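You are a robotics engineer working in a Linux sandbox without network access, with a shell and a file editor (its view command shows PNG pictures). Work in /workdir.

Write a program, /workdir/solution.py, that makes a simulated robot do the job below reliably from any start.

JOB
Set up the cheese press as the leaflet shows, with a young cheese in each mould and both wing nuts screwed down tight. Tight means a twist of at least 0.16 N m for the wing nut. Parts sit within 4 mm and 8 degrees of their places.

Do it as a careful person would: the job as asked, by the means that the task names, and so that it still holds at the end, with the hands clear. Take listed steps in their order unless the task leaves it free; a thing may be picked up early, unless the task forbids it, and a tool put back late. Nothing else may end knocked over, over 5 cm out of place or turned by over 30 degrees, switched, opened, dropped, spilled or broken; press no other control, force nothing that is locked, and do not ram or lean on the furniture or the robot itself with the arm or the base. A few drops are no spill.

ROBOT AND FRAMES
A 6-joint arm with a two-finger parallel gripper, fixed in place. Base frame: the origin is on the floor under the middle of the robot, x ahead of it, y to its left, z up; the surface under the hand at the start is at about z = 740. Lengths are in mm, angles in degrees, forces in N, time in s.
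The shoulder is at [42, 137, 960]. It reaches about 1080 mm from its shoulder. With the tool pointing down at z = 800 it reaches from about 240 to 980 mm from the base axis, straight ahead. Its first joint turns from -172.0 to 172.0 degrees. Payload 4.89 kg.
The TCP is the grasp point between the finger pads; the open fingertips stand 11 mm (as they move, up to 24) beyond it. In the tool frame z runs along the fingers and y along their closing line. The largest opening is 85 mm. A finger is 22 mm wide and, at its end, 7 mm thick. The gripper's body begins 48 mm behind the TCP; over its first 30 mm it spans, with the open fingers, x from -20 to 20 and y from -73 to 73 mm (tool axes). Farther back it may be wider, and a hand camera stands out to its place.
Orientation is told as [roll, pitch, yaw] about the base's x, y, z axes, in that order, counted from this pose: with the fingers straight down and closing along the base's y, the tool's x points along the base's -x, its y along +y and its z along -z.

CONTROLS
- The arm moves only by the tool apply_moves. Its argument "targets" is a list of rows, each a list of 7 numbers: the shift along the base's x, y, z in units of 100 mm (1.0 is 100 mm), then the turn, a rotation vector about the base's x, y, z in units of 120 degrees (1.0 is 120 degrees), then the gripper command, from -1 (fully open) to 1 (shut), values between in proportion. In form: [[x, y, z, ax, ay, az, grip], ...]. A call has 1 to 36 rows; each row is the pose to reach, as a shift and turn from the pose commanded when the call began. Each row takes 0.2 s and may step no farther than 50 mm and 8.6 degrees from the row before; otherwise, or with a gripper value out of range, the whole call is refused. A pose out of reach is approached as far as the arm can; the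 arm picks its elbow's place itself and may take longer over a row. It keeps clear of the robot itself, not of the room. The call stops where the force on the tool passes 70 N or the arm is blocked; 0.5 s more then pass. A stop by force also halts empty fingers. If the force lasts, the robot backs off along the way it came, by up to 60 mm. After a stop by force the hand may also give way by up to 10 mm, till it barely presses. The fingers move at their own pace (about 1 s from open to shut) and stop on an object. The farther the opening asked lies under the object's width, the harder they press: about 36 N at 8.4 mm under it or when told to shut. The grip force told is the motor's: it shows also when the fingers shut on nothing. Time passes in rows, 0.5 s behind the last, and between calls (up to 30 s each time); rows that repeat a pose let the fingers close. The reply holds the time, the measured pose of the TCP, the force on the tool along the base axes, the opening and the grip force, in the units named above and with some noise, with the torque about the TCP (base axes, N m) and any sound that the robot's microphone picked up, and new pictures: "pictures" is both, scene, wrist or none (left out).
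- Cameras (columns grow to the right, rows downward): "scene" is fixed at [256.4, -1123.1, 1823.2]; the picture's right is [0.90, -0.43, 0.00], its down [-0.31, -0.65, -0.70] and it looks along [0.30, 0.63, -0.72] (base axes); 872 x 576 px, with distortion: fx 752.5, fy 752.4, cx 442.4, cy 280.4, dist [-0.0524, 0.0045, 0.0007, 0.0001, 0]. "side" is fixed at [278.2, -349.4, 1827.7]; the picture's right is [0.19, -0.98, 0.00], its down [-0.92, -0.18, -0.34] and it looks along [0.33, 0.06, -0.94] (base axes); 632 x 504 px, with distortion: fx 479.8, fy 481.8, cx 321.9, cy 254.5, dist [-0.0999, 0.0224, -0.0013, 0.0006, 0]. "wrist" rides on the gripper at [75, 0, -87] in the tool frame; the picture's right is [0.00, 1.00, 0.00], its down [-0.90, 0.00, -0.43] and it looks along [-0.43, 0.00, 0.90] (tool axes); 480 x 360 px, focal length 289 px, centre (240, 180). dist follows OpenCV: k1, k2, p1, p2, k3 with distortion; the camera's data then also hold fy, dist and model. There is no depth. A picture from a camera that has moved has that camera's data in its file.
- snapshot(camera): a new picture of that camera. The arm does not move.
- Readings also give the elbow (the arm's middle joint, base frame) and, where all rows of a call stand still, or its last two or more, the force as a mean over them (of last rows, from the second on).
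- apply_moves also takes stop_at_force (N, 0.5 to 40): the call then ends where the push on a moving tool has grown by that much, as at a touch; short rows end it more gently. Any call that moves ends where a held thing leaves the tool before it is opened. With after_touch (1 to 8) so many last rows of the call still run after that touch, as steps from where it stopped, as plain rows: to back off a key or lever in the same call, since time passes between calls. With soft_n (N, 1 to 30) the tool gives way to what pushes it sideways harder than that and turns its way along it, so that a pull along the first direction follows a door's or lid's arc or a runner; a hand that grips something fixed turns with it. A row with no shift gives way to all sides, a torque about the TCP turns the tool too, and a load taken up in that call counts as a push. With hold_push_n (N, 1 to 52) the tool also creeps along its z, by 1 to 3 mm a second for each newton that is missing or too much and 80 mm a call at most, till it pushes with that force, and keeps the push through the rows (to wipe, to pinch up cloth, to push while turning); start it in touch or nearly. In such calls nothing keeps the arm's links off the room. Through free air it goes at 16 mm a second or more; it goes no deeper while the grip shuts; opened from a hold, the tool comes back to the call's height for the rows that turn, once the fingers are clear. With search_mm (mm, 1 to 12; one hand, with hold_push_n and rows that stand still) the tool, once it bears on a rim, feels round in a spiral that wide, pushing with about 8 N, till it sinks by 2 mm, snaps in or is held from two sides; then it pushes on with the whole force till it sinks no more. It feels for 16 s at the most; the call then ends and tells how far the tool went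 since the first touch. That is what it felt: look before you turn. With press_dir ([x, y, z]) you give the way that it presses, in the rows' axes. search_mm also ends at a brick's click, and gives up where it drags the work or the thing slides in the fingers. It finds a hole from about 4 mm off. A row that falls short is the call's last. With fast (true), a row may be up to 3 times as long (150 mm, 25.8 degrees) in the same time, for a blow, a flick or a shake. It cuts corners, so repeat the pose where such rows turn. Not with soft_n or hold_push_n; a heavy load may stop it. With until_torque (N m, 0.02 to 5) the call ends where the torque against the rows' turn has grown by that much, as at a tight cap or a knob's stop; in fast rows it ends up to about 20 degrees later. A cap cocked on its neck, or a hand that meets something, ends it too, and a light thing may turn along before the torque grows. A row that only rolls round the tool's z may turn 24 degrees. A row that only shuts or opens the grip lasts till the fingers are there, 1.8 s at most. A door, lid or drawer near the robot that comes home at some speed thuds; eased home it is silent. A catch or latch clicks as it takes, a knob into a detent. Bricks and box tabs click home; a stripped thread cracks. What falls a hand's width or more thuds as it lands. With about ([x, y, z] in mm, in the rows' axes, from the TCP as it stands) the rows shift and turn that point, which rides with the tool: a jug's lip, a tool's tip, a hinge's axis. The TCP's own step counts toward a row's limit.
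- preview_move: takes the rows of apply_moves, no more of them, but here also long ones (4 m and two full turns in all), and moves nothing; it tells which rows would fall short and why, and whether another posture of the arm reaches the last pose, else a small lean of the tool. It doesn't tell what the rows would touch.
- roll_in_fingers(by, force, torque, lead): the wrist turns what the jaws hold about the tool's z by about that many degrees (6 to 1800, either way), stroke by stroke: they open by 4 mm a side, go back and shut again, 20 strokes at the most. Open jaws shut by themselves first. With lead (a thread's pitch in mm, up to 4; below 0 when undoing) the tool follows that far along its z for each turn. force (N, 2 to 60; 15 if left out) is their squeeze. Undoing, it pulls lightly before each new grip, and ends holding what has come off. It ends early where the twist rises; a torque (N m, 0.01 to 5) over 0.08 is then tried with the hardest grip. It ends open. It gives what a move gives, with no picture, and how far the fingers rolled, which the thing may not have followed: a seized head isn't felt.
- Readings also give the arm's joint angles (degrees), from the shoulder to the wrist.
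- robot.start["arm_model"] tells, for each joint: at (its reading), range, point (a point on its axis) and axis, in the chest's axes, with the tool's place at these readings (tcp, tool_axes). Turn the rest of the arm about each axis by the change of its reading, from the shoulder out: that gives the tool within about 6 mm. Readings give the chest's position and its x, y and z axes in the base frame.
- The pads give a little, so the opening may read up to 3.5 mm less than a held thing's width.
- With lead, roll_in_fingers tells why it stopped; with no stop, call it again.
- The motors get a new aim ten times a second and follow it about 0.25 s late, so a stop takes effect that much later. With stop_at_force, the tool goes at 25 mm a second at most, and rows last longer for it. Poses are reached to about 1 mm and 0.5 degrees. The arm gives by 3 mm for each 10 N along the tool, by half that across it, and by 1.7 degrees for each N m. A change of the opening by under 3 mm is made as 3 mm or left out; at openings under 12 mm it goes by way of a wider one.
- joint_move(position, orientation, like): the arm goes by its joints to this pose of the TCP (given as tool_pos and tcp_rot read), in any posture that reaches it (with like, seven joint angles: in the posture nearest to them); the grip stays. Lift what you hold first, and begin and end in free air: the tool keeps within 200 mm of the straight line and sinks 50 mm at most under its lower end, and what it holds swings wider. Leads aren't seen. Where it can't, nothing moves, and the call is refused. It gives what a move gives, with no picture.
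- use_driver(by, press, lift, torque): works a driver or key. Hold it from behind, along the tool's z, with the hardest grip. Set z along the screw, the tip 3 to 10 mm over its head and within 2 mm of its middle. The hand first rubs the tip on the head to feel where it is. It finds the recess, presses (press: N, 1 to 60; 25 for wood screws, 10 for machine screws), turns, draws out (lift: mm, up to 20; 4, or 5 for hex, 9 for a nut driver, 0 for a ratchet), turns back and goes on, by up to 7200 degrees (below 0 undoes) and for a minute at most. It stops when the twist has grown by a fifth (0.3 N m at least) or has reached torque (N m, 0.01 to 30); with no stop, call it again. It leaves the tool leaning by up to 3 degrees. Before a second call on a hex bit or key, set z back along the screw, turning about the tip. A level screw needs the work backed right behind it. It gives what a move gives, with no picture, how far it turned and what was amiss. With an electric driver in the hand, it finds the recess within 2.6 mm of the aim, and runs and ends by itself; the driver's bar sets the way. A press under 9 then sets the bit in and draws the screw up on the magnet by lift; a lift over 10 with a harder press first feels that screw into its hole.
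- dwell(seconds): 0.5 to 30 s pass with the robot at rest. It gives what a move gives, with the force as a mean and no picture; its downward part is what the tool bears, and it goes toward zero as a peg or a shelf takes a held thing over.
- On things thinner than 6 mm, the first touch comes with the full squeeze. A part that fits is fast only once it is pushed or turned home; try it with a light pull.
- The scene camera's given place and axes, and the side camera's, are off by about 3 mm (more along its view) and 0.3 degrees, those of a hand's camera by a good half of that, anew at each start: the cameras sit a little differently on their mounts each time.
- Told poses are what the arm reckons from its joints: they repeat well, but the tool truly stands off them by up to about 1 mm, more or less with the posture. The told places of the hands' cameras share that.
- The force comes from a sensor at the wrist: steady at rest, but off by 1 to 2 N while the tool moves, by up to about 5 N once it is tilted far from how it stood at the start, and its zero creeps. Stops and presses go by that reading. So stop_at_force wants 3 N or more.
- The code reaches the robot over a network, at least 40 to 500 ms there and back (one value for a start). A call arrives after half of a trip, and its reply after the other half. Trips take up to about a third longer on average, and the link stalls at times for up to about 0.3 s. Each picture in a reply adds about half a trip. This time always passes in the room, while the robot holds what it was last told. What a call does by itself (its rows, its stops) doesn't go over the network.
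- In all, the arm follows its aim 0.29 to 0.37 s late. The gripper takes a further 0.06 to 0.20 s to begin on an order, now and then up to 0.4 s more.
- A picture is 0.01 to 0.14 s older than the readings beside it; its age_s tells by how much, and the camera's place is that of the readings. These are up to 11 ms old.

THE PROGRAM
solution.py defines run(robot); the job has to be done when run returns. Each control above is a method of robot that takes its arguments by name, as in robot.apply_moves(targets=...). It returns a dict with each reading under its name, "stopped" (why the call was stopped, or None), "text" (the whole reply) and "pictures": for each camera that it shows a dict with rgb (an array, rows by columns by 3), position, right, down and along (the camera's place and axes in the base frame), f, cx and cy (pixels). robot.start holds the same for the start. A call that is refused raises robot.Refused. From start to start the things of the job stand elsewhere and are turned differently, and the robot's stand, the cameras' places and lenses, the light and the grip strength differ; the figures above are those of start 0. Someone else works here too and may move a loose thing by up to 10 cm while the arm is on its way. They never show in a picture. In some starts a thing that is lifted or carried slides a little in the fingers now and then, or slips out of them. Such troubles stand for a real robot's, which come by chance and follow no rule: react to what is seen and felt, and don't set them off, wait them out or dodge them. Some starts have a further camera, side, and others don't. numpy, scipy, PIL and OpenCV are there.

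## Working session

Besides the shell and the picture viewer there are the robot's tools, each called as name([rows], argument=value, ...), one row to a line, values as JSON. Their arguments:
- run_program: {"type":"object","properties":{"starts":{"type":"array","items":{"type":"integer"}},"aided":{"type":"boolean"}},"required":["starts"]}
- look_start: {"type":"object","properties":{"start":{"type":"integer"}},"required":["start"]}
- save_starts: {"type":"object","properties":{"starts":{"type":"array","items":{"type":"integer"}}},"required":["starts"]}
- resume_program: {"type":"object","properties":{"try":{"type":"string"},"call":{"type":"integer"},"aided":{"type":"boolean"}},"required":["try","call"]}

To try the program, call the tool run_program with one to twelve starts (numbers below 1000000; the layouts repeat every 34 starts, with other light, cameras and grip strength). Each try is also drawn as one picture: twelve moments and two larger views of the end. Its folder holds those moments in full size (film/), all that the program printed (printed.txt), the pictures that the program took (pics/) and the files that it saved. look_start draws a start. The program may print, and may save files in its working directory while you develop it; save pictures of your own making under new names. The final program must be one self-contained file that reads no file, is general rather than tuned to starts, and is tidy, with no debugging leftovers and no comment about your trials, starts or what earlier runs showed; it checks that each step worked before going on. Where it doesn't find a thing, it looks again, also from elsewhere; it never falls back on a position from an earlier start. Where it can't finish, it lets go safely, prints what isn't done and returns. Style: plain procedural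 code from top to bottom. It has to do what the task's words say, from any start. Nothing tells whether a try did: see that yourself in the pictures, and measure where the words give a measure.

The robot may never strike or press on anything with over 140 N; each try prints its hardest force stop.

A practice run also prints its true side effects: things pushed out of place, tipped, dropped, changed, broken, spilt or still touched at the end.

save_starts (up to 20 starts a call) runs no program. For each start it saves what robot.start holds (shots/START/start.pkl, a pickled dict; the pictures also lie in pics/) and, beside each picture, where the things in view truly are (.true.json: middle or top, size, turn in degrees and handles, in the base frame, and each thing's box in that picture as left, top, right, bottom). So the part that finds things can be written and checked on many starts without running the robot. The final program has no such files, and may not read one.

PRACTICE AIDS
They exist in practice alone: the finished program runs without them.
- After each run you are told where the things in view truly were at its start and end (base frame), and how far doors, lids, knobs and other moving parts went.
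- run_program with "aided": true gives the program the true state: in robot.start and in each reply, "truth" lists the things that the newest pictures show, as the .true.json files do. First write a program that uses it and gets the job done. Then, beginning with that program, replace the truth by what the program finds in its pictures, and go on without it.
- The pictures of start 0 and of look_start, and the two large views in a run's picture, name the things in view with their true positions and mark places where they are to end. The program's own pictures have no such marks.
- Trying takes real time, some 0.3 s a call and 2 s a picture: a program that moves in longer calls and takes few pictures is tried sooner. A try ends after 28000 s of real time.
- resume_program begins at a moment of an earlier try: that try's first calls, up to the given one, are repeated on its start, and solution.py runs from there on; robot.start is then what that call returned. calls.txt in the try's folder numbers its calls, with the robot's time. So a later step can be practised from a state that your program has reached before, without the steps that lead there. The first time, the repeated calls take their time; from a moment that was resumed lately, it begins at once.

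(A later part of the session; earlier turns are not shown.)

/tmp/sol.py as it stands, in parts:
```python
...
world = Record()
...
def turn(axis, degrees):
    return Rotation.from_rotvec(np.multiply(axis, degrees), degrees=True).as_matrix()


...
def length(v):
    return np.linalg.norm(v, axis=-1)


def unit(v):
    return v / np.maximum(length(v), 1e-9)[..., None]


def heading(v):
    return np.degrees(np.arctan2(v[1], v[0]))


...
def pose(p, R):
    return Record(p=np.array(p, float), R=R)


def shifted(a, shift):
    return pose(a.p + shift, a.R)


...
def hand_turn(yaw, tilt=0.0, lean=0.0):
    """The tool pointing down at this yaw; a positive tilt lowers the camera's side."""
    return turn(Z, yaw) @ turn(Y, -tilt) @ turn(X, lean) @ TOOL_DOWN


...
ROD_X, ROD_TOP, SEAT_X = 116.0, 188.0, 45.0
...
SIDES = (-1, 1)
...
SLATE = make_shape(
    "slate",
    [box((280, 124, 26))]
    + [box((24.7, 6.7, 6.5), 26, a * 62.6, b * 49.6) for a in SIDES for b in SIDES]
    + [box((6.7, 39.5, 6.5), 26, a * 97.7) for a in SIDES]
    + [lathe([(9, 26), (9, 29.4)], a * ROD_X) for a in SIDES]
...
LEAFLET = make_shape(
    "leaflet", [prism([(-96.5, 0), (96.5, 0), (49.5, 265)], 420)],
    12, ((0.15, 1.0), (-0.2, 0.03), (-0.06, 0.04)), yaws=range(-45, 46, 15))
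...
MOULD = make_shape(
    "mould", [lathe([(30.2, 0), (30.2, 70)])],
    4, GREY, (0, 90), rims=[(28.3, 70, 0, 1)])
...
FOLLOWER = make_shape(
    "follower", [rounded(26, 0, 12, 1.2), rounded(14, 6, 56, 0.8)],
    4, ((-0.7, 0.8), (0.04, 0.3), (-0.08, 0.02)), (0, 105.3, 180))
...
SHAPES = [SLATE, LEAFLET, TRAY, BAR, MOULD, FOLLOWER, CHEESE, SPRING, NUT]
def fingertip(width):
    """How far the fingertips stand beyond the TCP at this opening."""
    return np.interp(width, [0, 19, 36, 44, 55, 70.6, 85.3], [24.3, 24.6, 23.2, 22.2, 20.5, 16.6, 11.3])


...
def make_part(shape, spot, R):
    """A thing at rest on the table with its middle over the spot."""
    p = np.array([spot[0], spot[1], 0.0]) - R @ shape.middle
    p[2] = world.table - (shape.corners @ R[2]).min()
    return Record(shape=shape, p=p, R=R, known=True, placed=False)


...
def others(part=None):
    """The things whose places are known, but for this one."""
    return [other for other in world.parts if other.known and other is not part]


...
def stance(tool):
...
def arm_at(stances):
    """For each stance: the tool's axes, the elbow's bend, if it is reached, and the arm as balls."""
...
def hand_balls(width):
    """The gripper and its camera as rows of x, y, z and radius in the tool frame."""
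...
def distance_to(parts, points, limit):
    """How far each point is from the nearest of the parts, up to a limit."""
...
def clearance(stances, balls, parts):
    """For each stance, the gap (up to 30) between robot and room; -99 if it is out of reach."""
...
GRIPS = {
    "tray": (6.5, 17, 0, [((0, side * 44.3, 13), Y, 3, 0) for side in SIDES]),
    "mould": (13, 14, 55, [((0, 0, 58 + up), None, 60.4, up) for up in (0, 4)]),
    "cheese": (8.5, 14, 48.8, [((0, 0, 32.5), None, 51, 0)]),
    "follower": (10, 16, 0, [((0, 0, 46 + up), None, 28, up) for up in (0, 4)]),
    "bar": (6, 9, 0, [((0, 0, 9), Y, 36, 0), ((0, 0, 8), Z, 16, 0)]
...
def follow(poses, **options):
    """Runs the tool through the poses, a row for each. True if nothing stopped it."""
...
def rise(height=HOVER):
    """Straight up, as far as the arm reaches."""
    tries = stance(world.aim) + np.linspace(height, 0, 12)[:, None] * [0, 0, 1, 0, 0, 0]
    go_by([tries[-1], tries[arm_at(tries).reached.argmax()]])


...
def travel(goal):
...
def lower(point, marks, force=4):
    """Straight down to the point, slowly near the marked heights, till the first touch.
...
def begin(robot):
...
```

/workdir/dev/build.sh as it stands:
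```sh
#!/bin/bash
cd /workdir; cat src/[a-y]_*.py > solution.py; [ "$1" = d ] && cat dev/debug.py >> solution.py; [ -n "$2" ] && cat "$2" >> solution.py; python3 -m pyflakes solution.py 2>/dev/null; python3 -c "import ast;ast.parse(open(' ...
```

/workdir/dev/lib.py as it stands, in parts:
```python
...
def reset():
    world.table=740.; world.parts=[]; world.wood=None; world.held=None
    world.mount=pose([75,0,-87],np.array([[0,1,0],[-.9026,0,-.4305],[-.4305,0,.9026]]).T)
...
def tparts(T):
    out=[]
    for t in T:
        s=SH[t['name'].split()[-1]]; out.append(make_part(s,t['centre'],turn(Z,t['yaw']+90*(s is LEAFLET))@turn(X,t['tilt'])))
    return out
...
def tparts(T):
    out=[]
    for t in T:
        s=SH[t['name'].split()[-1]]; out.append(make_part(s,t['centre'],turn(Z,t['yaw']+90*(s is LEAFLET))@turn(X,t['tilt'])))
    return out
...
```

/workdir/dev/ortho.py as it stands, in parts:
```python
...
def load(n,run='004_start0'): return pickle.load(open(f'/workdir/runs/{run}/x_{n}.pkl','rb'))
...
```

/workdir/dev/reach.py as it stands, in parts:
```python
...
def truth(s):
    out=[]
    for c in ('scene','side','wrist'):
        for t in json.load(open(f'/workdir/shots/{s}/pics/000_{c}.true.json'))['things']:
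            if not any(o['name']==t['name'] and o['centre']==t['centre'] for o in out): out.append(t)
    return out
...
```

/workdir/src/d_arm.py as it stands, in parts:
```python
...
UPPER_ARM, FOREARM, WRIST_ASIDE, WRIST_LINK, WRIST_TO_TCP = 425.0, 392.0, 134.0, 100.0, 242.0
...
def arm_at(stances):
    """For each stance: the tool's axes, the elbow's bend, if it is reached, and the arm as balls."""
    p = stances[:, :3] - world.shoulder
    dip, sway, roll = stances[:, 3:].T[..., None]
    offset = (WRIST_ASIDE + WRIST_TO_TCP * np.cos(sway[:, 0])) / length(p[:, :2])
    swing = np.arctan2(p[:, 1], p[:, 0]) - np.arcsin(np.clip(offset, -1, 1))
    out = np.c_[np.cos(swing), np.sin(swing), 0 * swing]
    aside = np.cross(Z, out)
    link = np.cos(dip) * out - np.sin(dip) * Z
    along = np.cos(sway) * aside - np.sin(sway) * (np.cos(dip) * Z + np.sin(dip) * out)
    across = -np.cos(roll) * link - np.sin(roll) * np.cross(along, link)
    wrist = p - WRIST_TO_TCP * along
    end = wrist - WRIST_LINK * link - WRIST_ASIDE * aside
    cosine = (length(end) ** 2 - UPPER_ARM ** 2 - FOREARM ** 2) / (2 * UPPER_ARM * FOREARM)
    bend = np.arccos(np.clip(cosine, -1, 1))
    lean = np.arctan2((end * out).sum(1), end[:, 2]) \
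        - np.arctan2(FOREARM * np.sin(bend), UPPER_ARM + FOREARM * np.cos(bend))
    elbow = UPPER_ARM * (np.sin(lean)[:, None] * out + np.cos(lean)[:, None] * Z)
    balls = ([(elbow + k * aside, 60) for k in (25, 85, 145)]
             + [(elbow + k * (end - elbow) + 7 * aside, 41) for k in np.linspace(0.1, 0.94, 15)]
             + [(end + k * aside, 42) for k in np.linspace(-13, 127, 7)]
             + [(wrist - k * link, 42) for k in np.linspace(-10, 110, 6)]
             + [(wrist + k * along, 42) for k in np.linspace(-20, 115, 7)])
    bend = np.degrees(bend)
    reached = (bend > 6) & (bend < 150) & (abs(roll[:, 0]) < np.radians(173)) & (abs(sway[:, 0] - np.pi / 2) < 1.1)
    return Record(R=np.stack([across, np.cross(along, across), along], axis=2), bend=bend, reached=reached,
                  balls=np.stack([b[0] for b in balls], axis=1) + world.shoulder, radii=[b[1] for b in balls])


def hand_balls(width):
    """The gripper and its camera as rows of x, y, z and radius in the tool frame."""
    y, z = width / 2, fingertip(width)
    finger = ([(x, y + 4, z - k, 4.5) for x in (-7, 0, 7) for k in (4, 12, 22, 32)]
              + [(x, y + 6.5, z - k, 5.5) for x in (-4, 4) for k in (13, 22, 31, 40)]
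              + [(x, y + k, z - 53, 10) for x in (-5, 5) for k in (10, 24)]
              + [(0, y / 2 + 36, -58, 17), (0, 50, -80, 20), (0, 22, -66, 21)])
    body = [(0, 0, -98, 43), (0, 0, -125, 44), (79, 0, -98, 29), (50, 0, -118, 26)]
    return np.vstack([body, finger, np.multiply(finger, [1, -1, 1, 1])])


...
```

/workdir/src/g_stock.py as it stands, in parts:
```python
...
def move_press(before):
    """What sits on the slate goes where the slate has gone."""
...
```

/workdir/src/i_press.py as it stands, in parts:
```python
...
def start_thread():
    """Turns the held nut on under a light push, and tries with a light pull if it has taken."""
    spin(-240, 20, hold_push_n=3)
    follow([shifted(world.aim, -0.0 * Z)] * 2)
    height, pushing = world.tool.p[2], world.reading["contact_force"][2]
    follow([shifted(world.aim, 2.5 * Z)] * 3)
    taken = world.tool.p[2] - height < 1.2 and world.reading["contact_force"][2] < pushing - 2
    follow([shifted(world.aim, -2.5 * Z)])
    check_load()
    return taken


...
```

View /workdir/runs/010_start10/film.png

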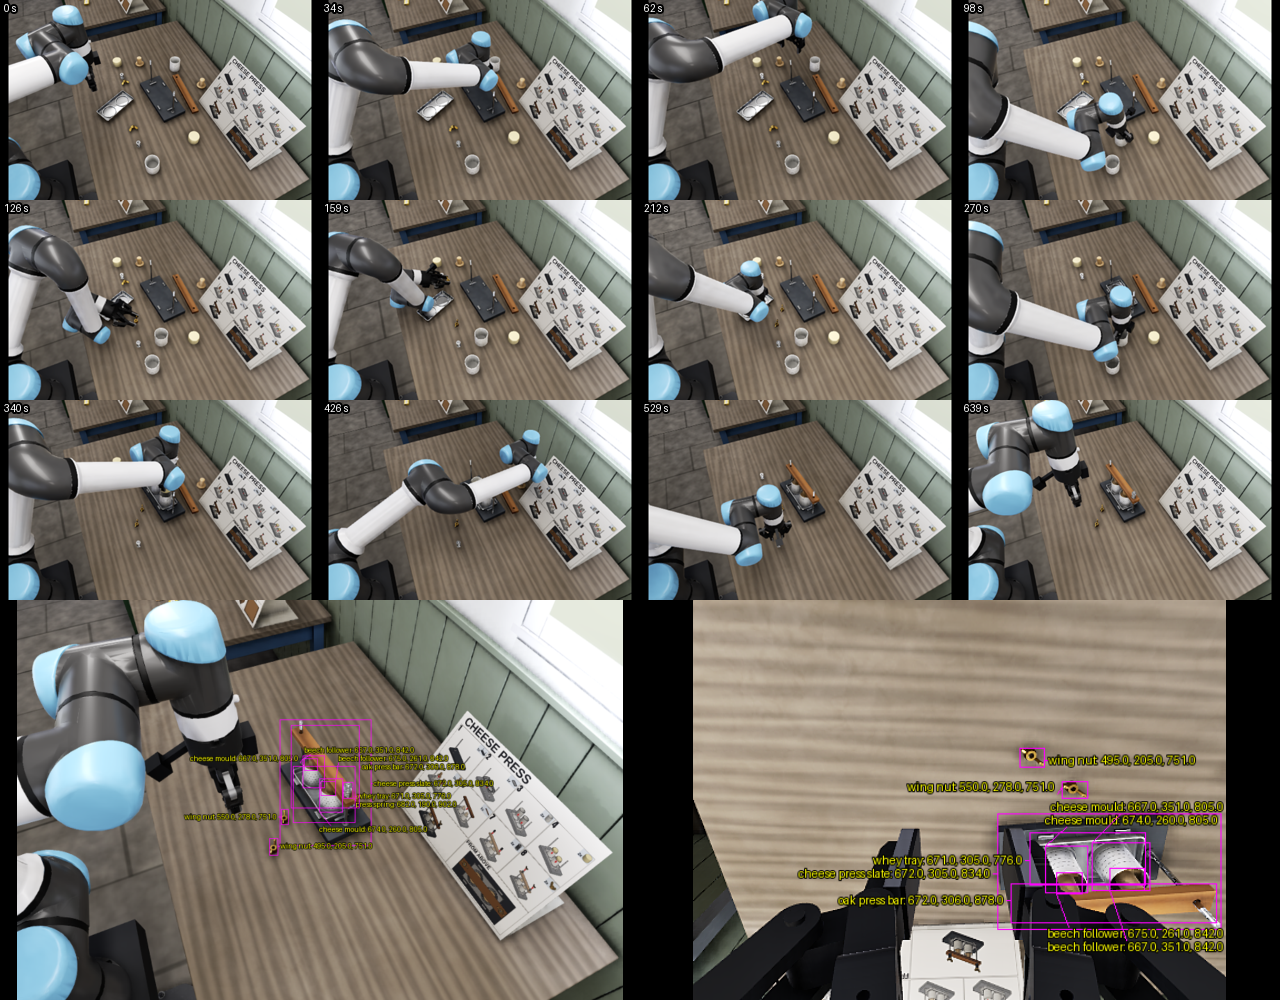

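```bash
cd /workdir/dev; cat > probe.py <<'E'


def _links(st):
    a = arm_at(st[None]); b = a.balls[0]; R = a.R[0]
    aside = unit(b[19] - b[18]); end = b[18] + 13 * aside; elbow = b[0] - 25 * aside
    along = R[:, 2]; wrist = st[:3] - 242 * along; knee = end + 134 * aside; link = unit(wrist - knee)
    return Record(elbow=elbow, end=end, aside=aside, knee=knee, link=link, wrist=wrist, along=along, R=R, p=st[:3])
def _target(L, kind, k):
    return dict(fore=lambda: L.elbow + k * (L.end - L.elbow), w1=lambda: L.end + k * L.aside, w2=lambda: L.knee + k * L.link,
                w3=lambda: L.wrist + k * L.along, cam=lambda: L.p + L.R @ k)[kind]()
def _axis(L, kind): return dict(fore=unit(L.end - L.elbow), w1=L.aside, w2=L.link, w3=L.along, cam=L.R[:, 0])[kind]
def plan_probes(tips):
    rng = np.random.default_rng(1); out = []
    for kind, k in [("fore", .6), ("fore", .85), ("w1", -35), ("w1", 0), ("w1", 75), ("w1", 134), ("w1", 165), ("w2", -30), ("w2", 50), ("w2", 130), ("w3", -30), ("w3", 0), ("w3", 60), ("w3", 100), ("w3", 130)]:
        best = None
        for _ in range(500):
            tip = tips[rng.integers(2)]
            st = np.array([*tip, rng.uniform(-1.2, 1.6), rng.uniform(.7, 2.4), rng.uniform(-2.5, 2.5)])
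            for _ in range(8): st[:3] += tip + 30 * Z - _target(_links(st), kind, k)
            L = _links(st)
            if length(tip + 30 * Z - _target(L, kind, k)) > 1 or abs(_axis(L, kind)[2]) > .3: continue
            hi = st + [0, 0, 50, 0, 0, 0]
            g = clearance(np.array([hi]), hand_balls(0), others())[0]
            a = arm_at(st[None]); c = np.vstack([a.balls[0], st[:3] + hand_balls(0)[:, :3] @ a.R[0].T]); r = np.r_[np.add(a.radii, 14), hand_balls(0)[:, 3]]
            far = length(c - tip) > 100
            g2 = (np.minimum(distance_to(others(), c, 120), c[:, 2] - 740) - r)[far].min()
            if g > 20 and g2 > 15 and a.reached[0] and a.bend[0] > 20 and abs(L.along[2]) < 1 and L.along[2] < .3:
                s = abs(_axis(L, kind)[2]) - .3 * max(0, -L.along[2])
                if best is None or s < best[0]: best = (s, st, tip)
        if best: out.append((kind, k, best[1], best[2]))
    return out
def run(robot):
    begin(robot); world.opening = 0
    T = robot.start["truth"]
    names = {s.name.split()[-1]: s for s in SHAPES}
    world.parts = [make_part(names[t["name"].split()[-1]], t["centre"], turn(Z, t["yaw"] + 90 * ("leaflet" in t["name"])) @ turn(X, t["tilt"])) for t in T if t["name"].split()[-1] in names]
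    slate = [p for p in world.parts if p.shape is SLATE][0]
    if not any(p.shape is LEAFLET for p in world.parts): world.parts.append(make_part(LEAFLET, [max(887, slate.p[0] + 270), slate.p[1] - 370], turn(Z, -8)))
    world.wall = 1020
    tips = [slate.p + slate.R @ [s * ROD_X, 0, ROD_TOP] for s in SIDES]
    for kind, k, st, tip in plan_probes(tips):
        R = arm_at(st[None]).R[0]
        try: travel(pose(st[:3] + 60 * Z, R))
        except RuntimeError as e:
            print(kind, k, e); continue
        for h in range(42, -8, -2):
            follow([pose(st[:3] + h * Z, R)] * 2)
            d = world.tool.p - (st[:3] + h * Z)
            if "leant" in world.reading["text"] or d[2] > 1.6 or length(d) > 2.5 or length(np.array(world.reading["contact_force"])) > 9: break
        L = _links(stance(world.tool)); rel = tip - _target(L, kind, k)
        def seg(a, b): t = np.clip((tip - a) @ (b - a) / ((b - a) @ (b - a)), 0, 1); return round(float(length(tip - a - t * (b - a))))
        print(kind, k, "h", h, "d", d.round(1), "rel", rel.round(), "fore/w1/w2/w3", seg(L.elbow, L.end), seg(L.end, L.knee), seg(L.knee, L.wrist), seg(L.wrist, L.p), [l for l in world.reading["text"].split("\n") if "leant" in l], world.reading["contact_force"])
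        rise(70)
E
cd ..; dev/build.sh n dev/probe.py; cd dev; python3 - <<'E'
from lib import *
exec(open('probe.py').read())
reset(); world.shoulder=np.array([60,0,960.]); world.parts=tparts(truth(0)); world.wall=1020; slate=world.parts[0]
tips = [slate.p + slate.R @ [s * ROD_X, 0, ROD_TOP] for s in SIDES]
for p in plan_probes(tips): print(p[0],p[1],p[2][:3],np.degrees(p[2][3:]))
print([t['name'] for t in json.load(open(glob.glob('/workdir/shots/0/pics/*scene.true.json')[0]))] if 0 else '')
E
```

```text
1383 solution.py
w1 -35 [ 814.99 -230.5   785.98] [-26.45  91.85 123.94]
w1 0 [ 806.2  -264.26  784.74] [-26.11  88.81 127.77]
w1 75 [ 764.25 -353.98  785.94] [-26.44  88.29 -14.49]
w1 134 [ 664.84 -459.8   786.26] [ -24.6   104.12 -116.98]
w1 165 [ 742.09 -218.34  797.89] [ -28.25  103.32 -121.19]
w2 -30 [785.97  56.22 796.66] [-2.96 44.06 18.19]
w2 50 [ 721.01 -183.16  795.88] [ 3.04 41.29 91.79]
w2 130 [ 472.19 -193.98  797.31] [  12.79  134.84 -124.45]
w3 -30 [ 299.6  -297.36  908.33] [ 74.72 136.12 -68.5 ]
w3 0 [540.4  -47.64 953.07] [ 88.45  49.12 141.34]
w3 60 [ 439.11 -158.51  957.53] [89.85 87.73 23.48]
w3 100 [ 448.01 -210.44  958.  ] [ 90.    98.28 -83.02]
w3 130 [570.82  51.46 958.37] [ 90.27  43.76 -12.11]
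```

run_program(starts=[0], aided=true)

```text
start 0: the program ran to its end; ended at 374 s after 254 calls; force stops 0; side effects: none; picture: runs/011_start0/film.png
truly, at the start (base frame, mm): cheese press slate middle [581.0, -173.0, 834.0], turned -97.0 degrees; whey tray middle [635.0, 123.0, 750.0], turned -119.0 degrees; cheese mould middle [388.0, 3.0, 775.0], turned 64.0 degrees; young cheese middle [893.0, 26.0, 760.0], turned -47.0 degrees; beech follower middle [462.0, 140.0, 768.0], turned -154.0 degrees; press spring middle [421.0, -122.0, 756.0], turned 176.0 degrees; cheese mould middle [534.0, -489.0, 775.0], turned -130.0 degrees; young cheese middle [596.0, -595.0, 760.0], turned 113.0 degrees; beech follower middle [432.0, -317.0, 768.0], turned -32.0 degrees; press spring middle [631.0, -418.0, 756.0], turned -22.0 degrees; oak press bar middle [741.0, -268.0, 748.0], turned -105.0 degrees; wing nut middle [755.0, -56.0, 749.0], turned -19.0 degrees; wing nut middle [530.0, -394.0, 749.0], turned 63.0 degrees
truly, at the end (base frame, mm): cheese press slate middle [581.0, -173.0, 834.0], turned -97.0 degrees; whey tray middle [635.0, 123.0, 750.0], turned -119.0 degrees; cheese mould middle [388.0, 3.0, 775.0], turned 64.0 degrees; young cheese middle [893.0, 26.0, 760.0], turned -47.0 degrees; beech follower middle [462.0, 140.0, 768.0], turned -154.0 degrees; press spring middle [421.0, -122.0, 756.0], turned 176.0 degrees; cheese mould middle [534.0, -489.0, 775.0], turned -130.0 degrees; young cheese middle [596.0, -595.0, 760.0], turned 113.0 degrees; beech follower middle [432.0, -317.0, 768.0], turned -32.0 degrees; press spring middle [631.0, -418.0, 756.0], turned -22.0 degrees; oak press bar middle [741.0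, -268.0, 748.0], turned -105.0 degrees; wing nut middle [755.0, -56.0, 749.0], turned -19.0 degrees; wing nut middle [530.0, -394.0, 749.0], turned 63.0 degrees
w1 -35 h 20 d [0.1 0.2 1.3] rel [  0.  -1. -51.] fore/w1/w2/w3 62 62 177 208 ['the forearm leant on something, up to 9 N'] [0.1, 1.6, 0.2]
w1 0 h 36 d [ 0.2 -0.   0.8] rel [ -0.  -1. -66.] fore/w1/w2/w3 66 66 150 188 ['the forearm leant on something, up to 5 N'] [-0.2, 1.9, 0.2]
w1 75 h 8 d [ 0.6 -0.6  0.8] rel [ -0.   0. -38.] fore/w1/w2/w3 84 38 70 132 ['the forearm leant on something, up to 6 N'] [-0.1, 2.0, 0.4]
w1 134 h 14 d [ 0.3 -0.7  1.2] rel [ -1.   0. -45.] fore/w1/w2/w3 141 45 45 120 ['the forearm leant on something, up to 10 N'] [0.2, 2.0, -0.1]
w1 165 h -2 d [-0.4 -0.5  0.1] rel [  0.  -0. -28.] fore/w1/w2/w3 167 41 41 118 ['the forearm leant on something, up to 5 N'] [0.0, 2.1, 0.2]
w2 -30 h 6 d [ 0.4 -0.5  2.4] rel [  0.   0. -38.] fore/w1/w2/w3 143 50 50 135 ['the forearm leant on something, up to 19 N'] [1.4, 0.0, 0.6]
w2 50 h 6 d [-0.   0.2  1.4] rel [  0.  -1. -38.] fore/w1/w2/w3 148 65 38 56 ['the wrist leant on something, up to 22 N'] [1.5, 0.9, 1.1]
w2 130 h -4 d [0.3 0.1 0.7] rel [  0.  -1. -27.] fore/w1/w2/w3 192 139 44 40 ['the wrist leant on something, up to 12 N'] [0.3, 1.3, -1.2]
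w3 -30 h 6 d [ 0.1 -0.6  1.3] rel [  0.   0. -39.] fore/w1/w2/w3 208 139 44 44 ['the wrist leant on something, up to 17 N'] [2.2, 0.7, -2.5]
w3 0 h 8 d [0.1 0.  0.8] rel [ -0.  -0. -39.] fore/w1/w2/w3 193 139 39 39 ['the wrist leant on something, up to 17 N'] [3.5, 0.9, -0.5]
w3 60 h -2 d [-0.7  0.7  2.2] rel [  1.  -1. -37.] fore/w1/w2/w3 202 150 71 37 [] [1.0, 2.2, 5.7]
w3 100 h 2 d [-0.7  0.2  2. ] rel [  1.  -0. -37.] fore/w1/w2/w3 206 169 107 37 [] [-0.2, 2.1, 5.9]
w3 130 h 22 d [-0.1  0.6  1.6] rel [  1.  -1. -55.] fore/w1/w2/w3 290 202 141 55 [] [0.7, 3.0, 5.0]
```

```bash
cd /workdir/dev; python3 - <<'E'
s=open('probe.py').read()
a=s.index('def plan_probes'); b=s.index('def run(')
new='''def plan_probes(tips):
    out = []
    for d, pts in [(-X, [(0,0,-145),(0,0,-128),(0,0,-112),(0,0,-95),(0,0,-80),(0,0,-65)]), (Y, [(0,0,-130),(0,0,-112),(0,0,-95),(79,0,-98),(50,0,-115)]), (-Y, [(0,0,-130),(0,0,-112),(79,0,-98)]), (X, [(0,0,-140),(0,0,-120),(0,0,-105),(0,0,-90),(0,0,-75)])]:
        for q in pts:
            best = None
            for tip in tips:
              for yaw in range(-60, 61, 10):
                along = turn(Z, yaw) @ X
                R = None
                for r in range(0, 360, 90):
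                    Q = hand_turn(yaw, -90) @ turn(Z, r)
                    if (Q @ d)[2] < -.9: R = Q
                h = 125 if d[0] > 0 else 75
                t = pose(tip + h * Z - R @ np.array(q), R); st = stance(t)
                g = clearance(np.array([st, st - [0,0,h-45,0,0,0]]), hand_balls(0), [o for o in others() if o.shape is not SLATE]).min()
                a = arm_at(st[None])
                c = abs(st[4] - np.pi / 2) + abs(a.bend[0] - 90) / 90
                if g > 20 and abs(st[5]) < 2.9 and (best is None or c < best[0]): best = (c, t, tip, h)
            if best: out.append((d, q, *best[1:]))
    return out
'''
s=s[:a]+new+s[b:]
a=s.index('    for kind, k, st, tip in plan_probes')
s=s[:a]+'''    for d, q, t, tip, h in plan_probes(tips):
        try: travel(t)
        except RuntimeError as e:
            print(d, q, e); continue
        follow([world.aim] * 3)
        lower(t.p - (h - 5) * Z, [], force=5)
        print(d, q, bool(world.reading["stopped"]), "tip in tool", ((tip - world.tool.p) @ world.tool.R).round(), world.reading["contact_force"], [l for l in world.reading["text"].split("\\n") if "leant" in l])
        rise(t.p[2] - world.tool.p[2])
'''
open('probe2.py','w').write(s)
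E
cd ..; dev/build.sh n dev/probe2.py; cd dev; python3 - <<'E'
from lib import *
exec(open('probe2.py').read())
reset(); world.shoulder=np.array([60,0,960.]); world.parts=tparts(truth(0)); world.wall=1020; slate=world.parts[0]
tips = [slate.p + slate.R @ [s * ROD_X, 0, ROD_TOP] for s in SIDES]
for p in plan_probes(tips): print(p[0],p[1],p[2].p,np.degrees(stance(p[2])[3:]))
E
```

```text
1378 solution.py
[-1. -0. -0.] (0, 0, -145) [ 458.88   -8.27 1003.  ] [90.   90.49 -0.  ]
[-1. -0. -0.] (0, 0, -128) [ 474.86  -14.09 1003.  ] [90.   90.48 -0.  ]
[-1. -0. -0.] (0, 0, -112) [ 489.89  -19.56 1003.  ] [90.   90.47 -0.  ]
[-1. -0. -0.] (0, 0, -95) [ 505.87  -25.37 1003.  ] [90.   90.46 -0.  ]
[-1. -0. -0.] (0, 0, -80) [ 519.96  -30.5  1003.  ] [90.   90.45 -0.  ]
[-1. -0. -0.] (0, 0, -65) [ 534.06  -35.63 1003.  ] [90.   90.44 -0.  ]
[0. 1. 0.] (0, 0, -130) [ 472.98  -13.4  1003.  ] [90.   90.48 90.  ]
[0. 1. 0.] (0, 0, -112) [ 489.89  -19.56 1003.  ] [90.   90.47 90.  ]
[0. 1. 0.] (0, 0, -95) [ 505.87  -25.37 1003.  ] [90.   90.46 90.  ]
[0. 1. 0.] (79, 0, -98) [ 470.77  -77.28 1003.  ] [90.  89.6 90. ]
[0. 1. 0.] (50, 0, -115) [ 470.54  -43.67 1003.  ] [90.   86.93 90.  ]
[-0. -1. -0.] (0, 0, -130) [ 472.98  -13.4  1003.  ] [ 90.    90.48 -90.  ]
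[-0. -1. -0.] (0, 0, -112) [ 489.89  -19.56 1003.  ] [ 90.    90.47 -90.  ]
[-0. -1. -0.] (79, 0, -98) [ 512.34   36.95 1003.  ] [ 90.    91.61 -90.  ]
```

```bash
cd /workdir/dev; python3 - <<'E'
s=open('probe2.py').read()
s=s.replace("(X, [(0,0,-140),(0,0,-120),(0,0,-105),(0,0,-90),(0,0,-75)])","(X, [(30,0,-140),(50,0,-125),(79,0,-112),(79,0,-98),(79,0,-84),(60,0,-72)])")
s=s.replace("if (Q @ d)[2] < -.9: R = Q","if (Q @ d)[2] < -.9: R = Q @ turn(Z, 12 * (d[0] > 0))").replace("< 2.9 and","< 2.99 and").replace("h = 125 if d[0] > 0 else 75","h = 75")
open('probe2.py','w').write(s)
E
cd ..; dev/build.sh n dev/probe2.py; cd dev; python3 - <<'E'
from lib import *
exec(open('probe2.py').read())
reset(); world.shoulder=np.array([60,0,960.]); world.parts=tparts(truth(0)); world.wall=1020; slate=world.parts[0]
tips = [slate.p + slate.R @ [s * ROD_X, 0, ROD_TOP] for s in SIDES]
for p in plan_probes(tips)[-7:]: print(p[0],p[1],p[2].p,np.degrees(stance(p[2])[3:]))
E
```

```text
1378 solution.py
[-0. -1. -0.] (79, 0, -98) [ 512.34   36.95 1003.  ] [ 90.    91.61 -90.  ]
[1. 0. 0.] (30, 0, -140) [ 465.71   -4.12 1032.34] [  90.     89.92 -168.  ]
[1. 0. 0.] (50, 0, -125) [ 481.23   -5.34 1051.91] [  90.     89.55 -168.  ]
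[1. 0. 0.] (79, 0, -112) [ 495.51   -4.12 1080.27] [  90.     89.03 -168.  ]
[1. 0. 0.] (79, 0, -98) [ 508.66   -8.91 1080.27] [  90.     89.05 -168.  ]
[1. 0. 0.] (79, 0, -84) [ 521.82  -13.7  1080.27] [  90.     89.07 -168.  ]
[1. 0. 0.] (60, 0, -72) [ 531.75  -21.52 1061.69] [  90.     89.41 -168.  ]
```

run_program(starts=[0], aided=true)

```text
start 0: the program ran to its end; ended at 168 s after 81 calls; force stops 0; side effects: none; picture: runs/012_start0/film.png
truly, at the start (base frame, mm): cheese press slate middle [581.0, -173.0, 834.0], turned -97.0 degrees; whey tray middle [635.0, 123.0, 750.0], turned -119.0 degrees; cheese mould middle [388.0, 3.0, 775.0], turned 64.0 degrees; young cheese middle [893.0, 26.0, 760.0], turned -47.0 degrees; beech follower middle [462.0, 140.0, 768.0], turned -154.0 degrees; press spring middle [421.0, -122.0, 756.0], turned 176.0 degrees; cheese mould middle [534.0, -489.0, 775.0], turned -130.0 degrees; young cheese middle [596.0, -595.0, 760.0], turned 113.0 degrees; beech follower middle [432.0, -317.0, 768.0], turned -32.0 degrees; press spring middle [631.0, -418.0, 756.0], turned -22.0 degrees; oak press bar middle [741.0, -268.0, 748.0], turned -105.0 degrees; wing nut middle [755.0, -56.0, 749.0], turned -19.0 degrees; wing nut middle [530.0, -394.0, 749.0], turned 63.0 degrees
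truly, at the end (base frame, mm): cheese press slate middle [581.0, -173.0, 834.0], turned -97.0 degrees; whey tray middle [635.0, 123.0, 750.0], turned -119.0 degrees; cheese mould middle [388.0, 3.0, 775.0], turned 64.0 degrees; young cheese middle [893.0, 26.0, 760.0], turned -47.0 degrees; beech follower middle [462.0, 140.0, 768.0], turned -154.0 degrees; press spring middle [421.0, -122.0, 756.0], turned 176.0 degrees; cheese mould middle [534.0, -489.0, 775.0], turned -130.0 degrees; young cheese middle [596.0, -595.0, 760.0], turned 113.0 degrees; beech follower middle [432.0, -317.0, 768.0], turned -32.0 degrees; press spring middle [631.0, -418.0, 756.0], turned -22.0 degrees; oak press bar middle [741.0, -268.0, 748.0], turned -105.0 degrees; wing nut middle [755.0, -56.0, 749.0], turned -19.0 degrees; wing nut middle [530.0, -394.0, 749.0], turned 63.0 degrees
[-1. -0. -0.] (0, 0, -145) True tip in tool [ -38.    0. -144.] [3.1, 0.8, -2.3] []
[-1. -0. -0.] (0, 0, -128) True tip in tool [ -37.   -0. -128.] [2.9, 0.6, -1.0] []
[-1. -0. -0.] (0, 0, -112) True tip in tool [ -54.   -0. -113.] [2.6, 0.6, -2.9] []
[-1. -0. -0.] (0, 0, -95) True tip in tool [-53.  -0. -95.] [2.8, 0.6, -2.9] []
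[-1. -0. -0.] (0, 0, -80) True tip in tool [-49.   1. -79.] [2.7, 0.9, -3.3] []
[-1. -0. -0.] (0, 0, -65) True tip in tool [-12.   0. -65.] [2.6, 0.9, -2.2] []
[0. 1. 0.] (0, 0, -130) True tip in tool [   1.   38. -131.] [2.7, 0.8, -2.9] []
[0. 1. 0.] (0, 0, -112) True tip in tool [   0.   38. -112.] [2.9, 0.3, -3.2] []
[0. 1. 0.] (0, 0, -95) True tip in tool [ -0.  39. -94.] [2.4, 0.7, -1.9] []
[0. 1. 0.] (79, 0, -98) True tip in tool [ 80.  12. -98.] [3.0, 0.2, -2.8] []
[0. 1. 0.] (50, 0, -115) False tip in tool [  49.    5. -115.] [2.5, 0.6, -0.4] []
[-0. -1. -0.] (0, 0, -130) True tip in tool [  -0.  -38. -130.] [3.0, 0.8, -2.8] []
[-0. -1. -0.] (0, 0, -112) True tip in tool [  -0.  -37. -112.] [3.0, 0.6, -2.5] []
[-0. -1. -0.] (79, 0, -98) True tip in tool [ 79. -12. -98.] [2.1, 1.1, -2.5] []
[1. 0. 0.] (30, 0, -140) True tip in tool [  39.   -1. -140.] [2.7, 0.5, -2.7] []
[1. 0. 0.] (50, 0, -125) False tip in tool [  53.   -1. -125.] [2.9, 0.3, -2.1] []
[1. 0. 0.] (79, 0, -112) True tip in tool [  84.   -1. -114.] [1.3, 1.1, -2.4] []
[1. 0. 0.] (79, 0, -98) True tip in tool [ 95.  -3. -97.] [2.8, 0.4, -3.0] []
[1. 0. 0.] (79, 0, -84) True tip in tool [ 89.  -3. -84.] [3.0, 0.2, -2.8] []
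[1. 0. 0.] (60, 0, -72) False tip in tool [ 65.  -1. -72.] [2.8, 0.2, -2.5] []
```

```bash
cd /workdir; python3 - <<'E'
s=open('src/d_arm.py').read()
a=s.index('    balls = ([(elbow'); b=s.index('    bend = np.degrees(bend)')
s=s[:a]+'''    balls = ([(elbow + k * aside, 65) for k in (25, 85, 145)]
             + [(elbow + k * (end - elbow), 57) for k in np.linspace(0.14, 1.04, 16)]
             + [(end + k * aside, 41) for k in np.linspace(34, WRIST_ASIDE, 6)]
             + [(wrist - k * link, 41) for k in np.linspace(0, 130, 7)]
             + [(wrist + k * along, 41) for k in np.linspace(15, 115, 6)])
'''+s[b:]
s=s.replace("body = [(0, 0, -98, 43), (0, 0, -125, 44), (79, 0, -98, 29), (50, 0, -118, 26)]",
"body = ([(0, 0, -98, 42), (0, 0, -115, 41), (80, 0, -98, 23), (50, 0, -115, 18)]\n            + [(-34, y, z, 22) for y in (-8, 8) for z in (-88, -108)])")
open('src/d_arm.py','w').write(s)
s=open('src/i_press.py').read()
s=s.replace("    follow([shifted(world.aim, -0.0 * Z)] * 2)\n","    follow([world.aim] * 2)\n")
open('src/i_press.py','w').write(s)
E
cd dev; export OMP_NUM_THREADS=1; (timeout 560 python3 mock.py $(seq 0 2 33) > /tmp/m0.txt 2>&1 &  timeout 560 python3 mock.py $(seq 1 2 33) > /tmp/m1.txt 2>&1; wait); cat /tmp/m0.txt /tmp/m1.txt | sort -n | cut -c1-330
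```

```text
0 sim 477s calls 190 pics 89 cpu 8  nut:30/c12/g9  nut:12/c5/g13  nut:30/c12/g10
1 sim 484s calls 191 pics 89 cpu 10 ower:-56/c26/g12  nut:30/c12/g17  nut:30/c12/g20
2 sim 475s calls 188 pics 89 cpu 10 eese:-15/c6/g24  nut:30/c12/g6  nut:30/c12/g20
3 sim 459s calls 179 pics 84 cpu 10 ould:-30/c12/g10  nut:30/c12/g20  nut:30/c12/g9
4 sim 473s calls 189 pics 89 cpu 11 ower:-20/c8/g25  nut:30/c12/g14  nut:30/c12/g8
5 sim 486s calls 191 pics 89 cpu 7  nut:30/c12/g18  nut:30/c12/g20
6 sim 492s calls 199 pics 94 cpu 14 ring:-15/c6/g25  nut:30/c12/g14  nut:30/c12/g4 bar:0/c0/g4  nut:16/c6/g5
7 sim 478s calls 189 pics 89 cpu 9  nut:30/c12/g18  nut:-4/c2/g14  nut:30/c12/g17 ring:0/c0/g4
8 sim 489s calls 190 pics 89 cpu 8  nut:8/c18/g19  nut:30/c12/g15  nut:20/c8/g11  nut:30/c12/g11
9 sim 514s calls 200 pics 94 cpu 14 eese:35/c14/g18 ring:10/c4/g25  nut:30/c12/g20  nut:30/c12/g14
10 sim 465s calls 180 pics 84 cpu 12 ould:-10/c4/g25  nut:30/c12/g20  nut:30/c12/g20
11 sim 483s calls 190 pics 89 cpu 25 ould:-30/c12/g11  nut:35/c14/g14  nut:30/c12/g12 ring:20/c8/g20 [15s]
12 sim 442s calls 170 pics 79 cpu 7  nut:30/c12/g20  nut:30/c12/g20 bar:0/c0/g3
13 sim 567s calls 222 pics 105 cpu 19 bar:-20/c8/g18 ower:35/c14/g16 ring:-52/c21/g8  nut:20/c33/g9  nut:30/c12/g7  nut:30/c12/g20  nut:20/c8/g20
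14 sim 447s calls 170 pics 79 cpu 7  nut:30/c12/g12  nut:30/c12/g20
15 sim 480s calls 190 pics 89 cpu 11 ower:-25/c10/g25  nut:30/c12/g17  nut:30/c12/g20
16 sim 480s calls 189 pics 89 cpu 13 ould:-20/c8/g25  nut:30/c12/g6  nut:30/c12/g18 bar:0/c0/g3
17 sim 504s calls 193 pics 90 cpu 9 bar:-24/c51/g9  nut:30/c12/g18  nut:30/c12/g20
18 sim 527s calls 204 pics 94 cpu 13 ould:-15/c6/g25 ower:-58/c23/g9  nut:20/c8/g18  nut:30/c12/g7  nut:30/c12/g11 bar:0/c0/g4
19 sim 522s calls 209 pics 99 cpu 13 eese:-44/c18/g25  nut:30/c12/g9  nut:30/c12/g7  nut:-64/c26/g3
20 sim 461s calls 180 pics 84 cpu 9 ower:-25/c10/g20  nut:30/c12/g13  nut:30/c12/g12
21 sim 492s calls 192 pics 89 cpu 13 ower:-20/c8/g25  nut:-28/c26/g10  nut:30/c12/g6  nut:30/c12/g20
22 sim 482s calls 189 pics 91 cpu 16 bar:-24/c10/g19 !!make_ready follower: no way to grip the follower ring:-30/c12/g25  nut:30/c12/g18  nut:30/c12/g7 !!put_in follower: no way to grip the follower
23 sim 479s calls 188 pics 89 cpu 10 eese:-20/c8/g25  nut:30/c12/g20  nut:30/c12/g15
24 sim 459s calls 178 pics 84 cpu 7  nut:30/c12/g9  nut:30/c12/g20
25 sim 516s calls 201 pics 94 cpu 29 ould:-25/c10/g25 ring:-10/c4/g16 [10s]  nut:30/c12/g20 ring:-15/c6/g25  nut:30/c12/g20
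26 sim 483s calls 189 pics 89 cpu 10 eese:-15/c6/g25  nut:30/c12/g20  nut:30/c12/g20
27 sim 499s calls 199 pics 94 cpu 11 ower:30/c12/g25  nut:30/c12/g15  nut:-40/c16/g12  nut:30/c12/g9
28 sim 527s calls 212 pics 100 cpu 13 bar:-24/c10/g18 ower:-10/c4/g25  nut:30/c12/g20  nut:30/c12/g20
29 sim 510s calls 202 pics 95 cpu 11 bar:0/c30/g18 eese:15/c6/g25  nut:30/c12/g20  nut:30/c12/g20
30 sim 454s calls 180 pics 88 cpu 17 !!make_ready mould: no way to grip the mould ower:20/c8/g25  nut:20/c8/g4  nut:30/c12/g19  nut:30/c12/g11 !!put_in mould: no way to grip the mould !!put_in cheese: no room to put the cheese in !!put_in follower: no room to put the follower in
31 sim 510s calls 199 pics 94 cpu 10 ower:-60/c24/g13  nut:-32/c13/g5  nut:30/c12/g20  nut:30/c12/g19
32 sim 460s calls 179 pics 84 cpu 6  nut:30/c12/g20  nut:12/c5/g19  nut:30/c12/g17
33 sim 460s calls 180 pics 84 cpu 6  nut:8/c3/g19  nut:30/c12/g6  nut:30/c12/g20
```

```bash
cd /workdir/dev; python3 - <<'E'
from lib import *
for n in (22,30,1,18,31,19,13):
    print(n,[(t['name'].split()[-1][:4],[int(v) for v in t['centre'][:2]],t['yaw']) for t in truth(n)])
E
cat t8.py; ls ../shots/22 ../shots/22/pics
```

```text
22 [('slat', [807, 244], -93.0), ('tray', [586, 263], -126.0), ('moul', [601, 465], 165.0), ('chee', [729, 553], -118.0), ('foll', [995, 516], -58.0), ('spri', [793, 683], -136.0), ('moul', [608, 76], 167.0), ('chee', [842, -155], -90.0), ('foll', [709, 54], 88.0), ('spri', [810, -7], -125.0), ('bar', [939, 303], -88.0), ('nut', [779, 478], -76.0), ('nut', [860, 47], -107.0)]
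30 [('slat', [781, 267], -85.0), ('tray', [543, 293], 42.0), ('moul', [996, 499], 118.0), ('chee', [832, 460], -165.0), ('foll', [951, 361], -173.0), ('spri', [620, 468], -129.0), ('moul', [700, 38], -32.0), ('chee', [713, -72], 144.0), ('foll', [545, 125], -95.0), ('spri', [661, 138], 141.0), ('bar', [888, 250], -90.0), ('nut', [951, 239], -13.0), ('nut', [742, -167], 57.0)]
1 [('slat', [773, 294], -87.0), ('tray', [515, 298], -25.0), ('moul', [617, 485], 46.0), ('chee', [816, 503], 155.0), ('foll', [910, 620], -32.0), ('spri', [762, 586], -58.0), ('moul', [537, 132], -14.0), ('chee', [736, 30], 119.0), ('foll', [589, 16], 83.0), ('spri', [739, -96], -16.0), ('bar', [896, 220], -96.0), ('nut', [651, 639], 62.0), ('nut', [874, -113], 134.0)]
18 [('slat', [739, 376], -91.0), ('tray', [559, 412], 102.0), ('moul', [734, 660], 170.0), ('chee', [538, 577], -42.0), ('foll', [923, 600], 63.0), ('spri', [608, 624], -22.0), ('moul', [745, 21], 81.0), ('chee', [756, 152], -76.0), ('foll', [615, 22], 10.0), ('spri', [583, 194], 72.0), ('bar', [839, 365], -89.0), ('nut', [964, 357], 104.0), ('nut', [474, 141], 169.0)]
31 [('slat', [719, 377], -85.0), ('tray', [506, 451], -137.0), ('moul', [579, 269], -128.0), ('chee', [612, 628], 91.0), ('foll', [935, 578], 154.0), ('spri', [764, 559], -12.0), ('moul', [547, 72], 62.0), ('chee', [708, -42], -117.0), ('foll', [686, 135], -93.0), ('spri', [591, 168], -119.0), ('bar', [837, 445], -87.0), ('nut', [901, 427], 178.0), ('nut', [820, 122], -42.0)]
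19 [('slat', [682, 379], -96.0), ('tray', [506, 456], 99.0), ('moul', [583, 623], -81.0), ('chee', [763, 746], 141.0), ('foll', [718, 603], -60.0), ('spri', [575, 733], 9.0), ('moul', [617, 127], 93.0), ('chee', [454, 118], -53.0), ('foll', [517, 300], -16.0), ('spri', [717, 184], 117.0), ('bar', [792, 448], 89.0), ('nut', [478, 665], 56.0), ('nut', [559, 219], -127.0)]
13 [('slat', [778, 348], -84.0), ('tray', [583, 323], -88.0), ('moul', [739, 571], -144.0), ('chee', [520, 472], 133.0), ('foll', [903, 561], -91.0), ('spri', [908, 644], -14.0), ('moul', [731, 67], 169.0), ('chee', [622, 76], -72.0), ('foll', [762, -61], 51.0), ('spri', [656, 176], -138.0), ('bar', [905, 369], -91.0), ('nut', [739, 676], -166.0), ('nut', [876, 149], 1.0)]
from lib import *
reset(); world.shoulder=np.array([60,0,960.]); world.aim=pose([500,0,1000],hand_turn(0)); world.wall=1250
def why(st,b,parts):
    a=arm_at(st[None]); c=np.vstack([a.balls[0],st[:3]+b[:,:3]@a.R[0].T]); r=np.r_[a.radii,b[:,3]]
    L=[(c[:,2]-740-r+15*(r<8),'table')]+[(distance_to([o],c,90)-r,o.shape.name) for o in parts]
    d,n=min(L,key=lambda l:l[0].min()); return f'{d.min():.1f} {n} ball{d.argmin()} bend {a.bend[0]:.0f} st {np.degrees(st[3:]).round()}'
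for n,sh in((22,FOLLOWER),(13,SPRING),(30,MOULD),(1,FOLLOWER),(18,FOLLOWER),(11,MOULD)):
    world.parts=tparts([t for t in truth(n) if 'leaf' not in t['name']]); p=max([q for q in world.parts if q.shape is sh],key=lambda q:length((q.p-world.shoulder)[:2]))
    print(n,sh.name,p.p,world.parts[0].p,heading(world.parts[0].R[:,0]),[(q.shape.name,q.p[:2].round().tolist()) for q in world.parts if 0<length(q.p-p.p)<260])
    _,_,_,((pt,_,w,_),)=GRIPS[sh.name]
    for depth,up,leans in((7,0,[0]),(7,3,[0]),(3,3,[0]),(7,0,[-10,10]),(7,0,[-20,20])):
        G=[]
        for yaw,tilt,lean in product(heading(p.p-world.shoulder)+np.arange(0,360,3),[*range(-76,-10,2),*range(10,40,3)],leans):
            if (tilt<0)!=(np.cos(np.radians(yaw-heading(p.p-world.shoulder)))<0): continue
            R=hand_turn(yaw,tilt,lean); G.append((pose(p.p+pt+up*Z-R[:,2]*(fingertip(w)-depth),R),tilt,yaw-heading(p.p-world.shoulder),lean))
        S=np.array([stance(g[0]) for g in G]); idx=np.where(arm_at(S).reached)[0]; c=clearance(S[idx],hand_balls(w+12),others(p)); k=idx[c.argmax()]
        print('   ',depth,up,leans,len(idx),(c>3).sum(),why(S[k],hand_balls(w+12),others(p)),np.round(G[k][1:]))
../shots/22:
pics
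start.pkl

../shots/22/pics:
000_scene.json
000_scene.png
000_scene.true.json
000_side.json
000_side.png
000_side.true.json
000_wrist.json
000_wrist.png
000_wrist.true.json
```

```bash
cd /workdir/dev; cat > t8.py <<'E'
from lib import *
reset(); world.shoulder=np.array([60,0,960.]); world.aim=pose([500,0,1000],hand_turn(0)); world.wall=1250
def why(st,b,parts):
    a=arm_at(st[None]); c=np.vstack([a.balls[0],st[:3]+b[:,:3]@a.R[0].T]); r=np.r_[a.radii,b[:,3]]
    L=[(c[:,2]-740-r+15*(r<8),'table')]+[(distance_to([o],c,90)-r,o.shape.name) for o in parts]
    d,n=min(L,key=lambda l:l[0].min()); return f'{d.min():.1f} {n} ball{d.argmin()} bend {a.bend[0]:.0f} st {np.degrees(st[3:]).round()} at {c[d.argmin()].round()}'
for n,sh in((22,FOLLOWER),(30,MOULD)):
    world.parts=tparts([t for t in truth(n) if 'leaf' not in t['name']]); p=max([q for q in world.parts if q.shape is sh],key=lambda q:length((q.p-world.shoulder)[:2]))
    print(n,sh.name,p.p,world.parts[0].p,heading(world.parts[0].R[:,0]),[(q.shape.name,q.p[:2].round().tolist()) for q in world.parts if 0<length(q.p-p.p)<260])
    pt,_,w,_=GRIPS[sh.name][3][0]
    for parts in (others(p),[world.parts[0]]):
      for depth,up,leans in((7,0,[0]),(7,5,[0]),(3,5,[0]),(7,-20,[0]),(7,4,[-10,10]),(7,4,[-20,20])):
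        G=[]
        for yaw,tilt,lean in product(heading(p.p-world.shoulder)+np.arange(0,360,2),[*range(-90,-10,2),*range(10,40,3)],leans):
            if (tilt<0)!=(np.cos(np.radians(yaw-heading(p.p-world.shoulder)))<0): continue
            R=hand_turn(yaw,tilt,lean); G.append((pose(p.p+pt+up*Z-R[:,2]*(fingertip(w)-depth),R),tilt,yaw-heading(p.p-world.shoulder),lean))
        S=np.array([stance(g[0]) for g in G]); A=arm_at(S); idx=np.where((A.bend>3)&(abs(S[:,4]-np.pi/2)<1.1))[0]
        ar=sol.arm_at
        def f(s):
            a=ar(s); a.reached[:]=True; return a
        sol.arm_at=f
        c=clearance(S[idx],hand_balls(w+12),parts); k=idx[c.argmax()]; sol.arm_at=ar
        print('   ',len(parts),depth,up,leans,len(idx),(c>3).sum(),why(S[k],hand_balls(w+12),parts),np.round(G[k][1:]))
E
OMP_NUM_THREADS=1 python3 t8.py
```

```text
22 follower [995. 516. 740.] [807. 244. 740.] -92.99999999999999 [('bar', [939.0, 303.0]), ('wing nut', [790.0, 481.0])]
    12 7 0 [0] 436 0 2.1 slate ball21 bend 28 st [-58.  82. 175.] at [773. 335. 839.] [-58. 180.   0.]
    12 7 5 [0] 457 2 3.3 slate ball21 bend 27 st [-60.  86. 178.] at [766. 348. 834.] [-60. 176.   0.]
    12 3 5 [0] 513 10 6.4 slate ball18 bend 29 st [-60.  89. 179.] at [801. 290. 829.] [-60. 174.   0.]
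    12 7 -20 [0] 379 0 -1.0 slate ball18 bend 24 st [-56.  89. 179.] at [808. 293. 822.] [-56. 174.   0.]
    12 7 4 [-10, 10] 916 0 2.5 slate ball22 bend 28 st [-58.  82. 169.] at [766. 353. 840.] [-58. 192.  10.]
    12 7 4 [-20, 20] 1013 0 3.0 slate ball18 bend 27 st [-60.  88. 167.] at [805. 288. 826.] [-58. 198.  20.]
    1 7 0 [0] 436 0 2.1 slate ball21 bend 28 st [-58.  82. 175.] at [773. 335. 839.] [-58. 180.   0.]
    1 7 5 [0] 457 2 3.3 slate ball21 bend 27 st [-60.  86. 178.] at [766. 348. 834.] [-60. 176.   0.]
    1 3 5 [0] 513 10 6.4 slate ball18 bend 29 st [-60.  89. 179.] at [801. 290. 829.] [-60. 174.   0.]
    1 7 -20 [0] 379 0 -1.0 slate ball18 bend 24 st [-56.  89. 179.] at [808. 293. 822.] [-56. 174.   0.]
    1 7 4 [-10, 10] 916 0 2.5 slate ball22 bend 28 st [-58.  82. 169.] at [766. 353. 840.] [-58. 192.  10.]
    1 7 4 [-20, 20] 1013 0 3.0 slate ball18 bend 27 st [-60.  88. 167.] at [805. 288. 826.] [-58. 198.  20.]
30 mould [996. 499. 740.] [781. 267. 740.] -85.0 [('cheese', [832.0, 460.0]), ('follower', [951.0, 361.0]), ('wing nut', [954.0, 250.0])]
    12 7 0 [0] 545 0 -6.0 slate ball15 bend 22 st [-44.  69. 160.] at [778. 205. 913.] [-48. 196.   0.]
    12 7 5 [0] 555 0 -5.0 slate ball31 bend 10 st [-37.  69. 155.] at [783. 344. 913.] [-42. 200.   0.]
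    12 3 5 [0] 624 0 -4.8 slate ball15 bend 14 st [-37.  69. 155.] at [788. 205. 943.] [-42. 200.   0.]
    12 7 -20 [0] 487 0 -6.0 slate ball15 bend 21 st [-44.  69. 160.] at [778. 205. 894.] [-48. 196.   0.]
    12 7 4 [-10, 10] 1147 0 -5.1 slate ball14 bend 5 st [-36.  69. 142.] at [770. 201. 941.] [-40. 216.  10.]
    12 7 4 [-20, 20] 1275 0 -5.9 slate ball15 bend 16 st [-40.  69. 135.] at [785. 206. 932.] [-40. 228.  20.]
    1 7 0 [0] 545 0 -6.0 slate ball15 bend 22 st [-44.  69. 160.] at [778. 205. 913.] [-48. 196.   0.]
    1 7 5 [0] 555 0 -5.0 slate ball31 bend 10 st [-37.  69. 155.] at [783. 344. 913.] [-42. 200.   0.]
    1 3 5 [0] 624 0 -4.8 slate ball15 bend 14 st [-37.  69. 155.] at [788. 205. 943.] [-42. 200.   0.]
    1 7 -20 [0] 487 0 -6.0 slate ball15 bend 21 st [-44.  69. 160.] at [778. 205. 894.] [-48. 196.   0.]
    1 7 4 [-10, 10] 1147 0 -5.1 slate ball14 bend 5 st [-36.  69. 142.] at [770. 201. 941.] [-40. 216.  10.]
    1 7 4 [-20, 20] 1275 0 -5.9 slate ball15 bend 16 st [-40.  69. 135.] at [785. 206. 932.] [-40. 228.  20.]
```

```bash
cd /workdir; python3 - <<'E'
s=open('src/g_stock.py').read()
print(s.count("move_press(before)"))
E
dev/build.sh d
```

```text
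3
1396 solution.py
```

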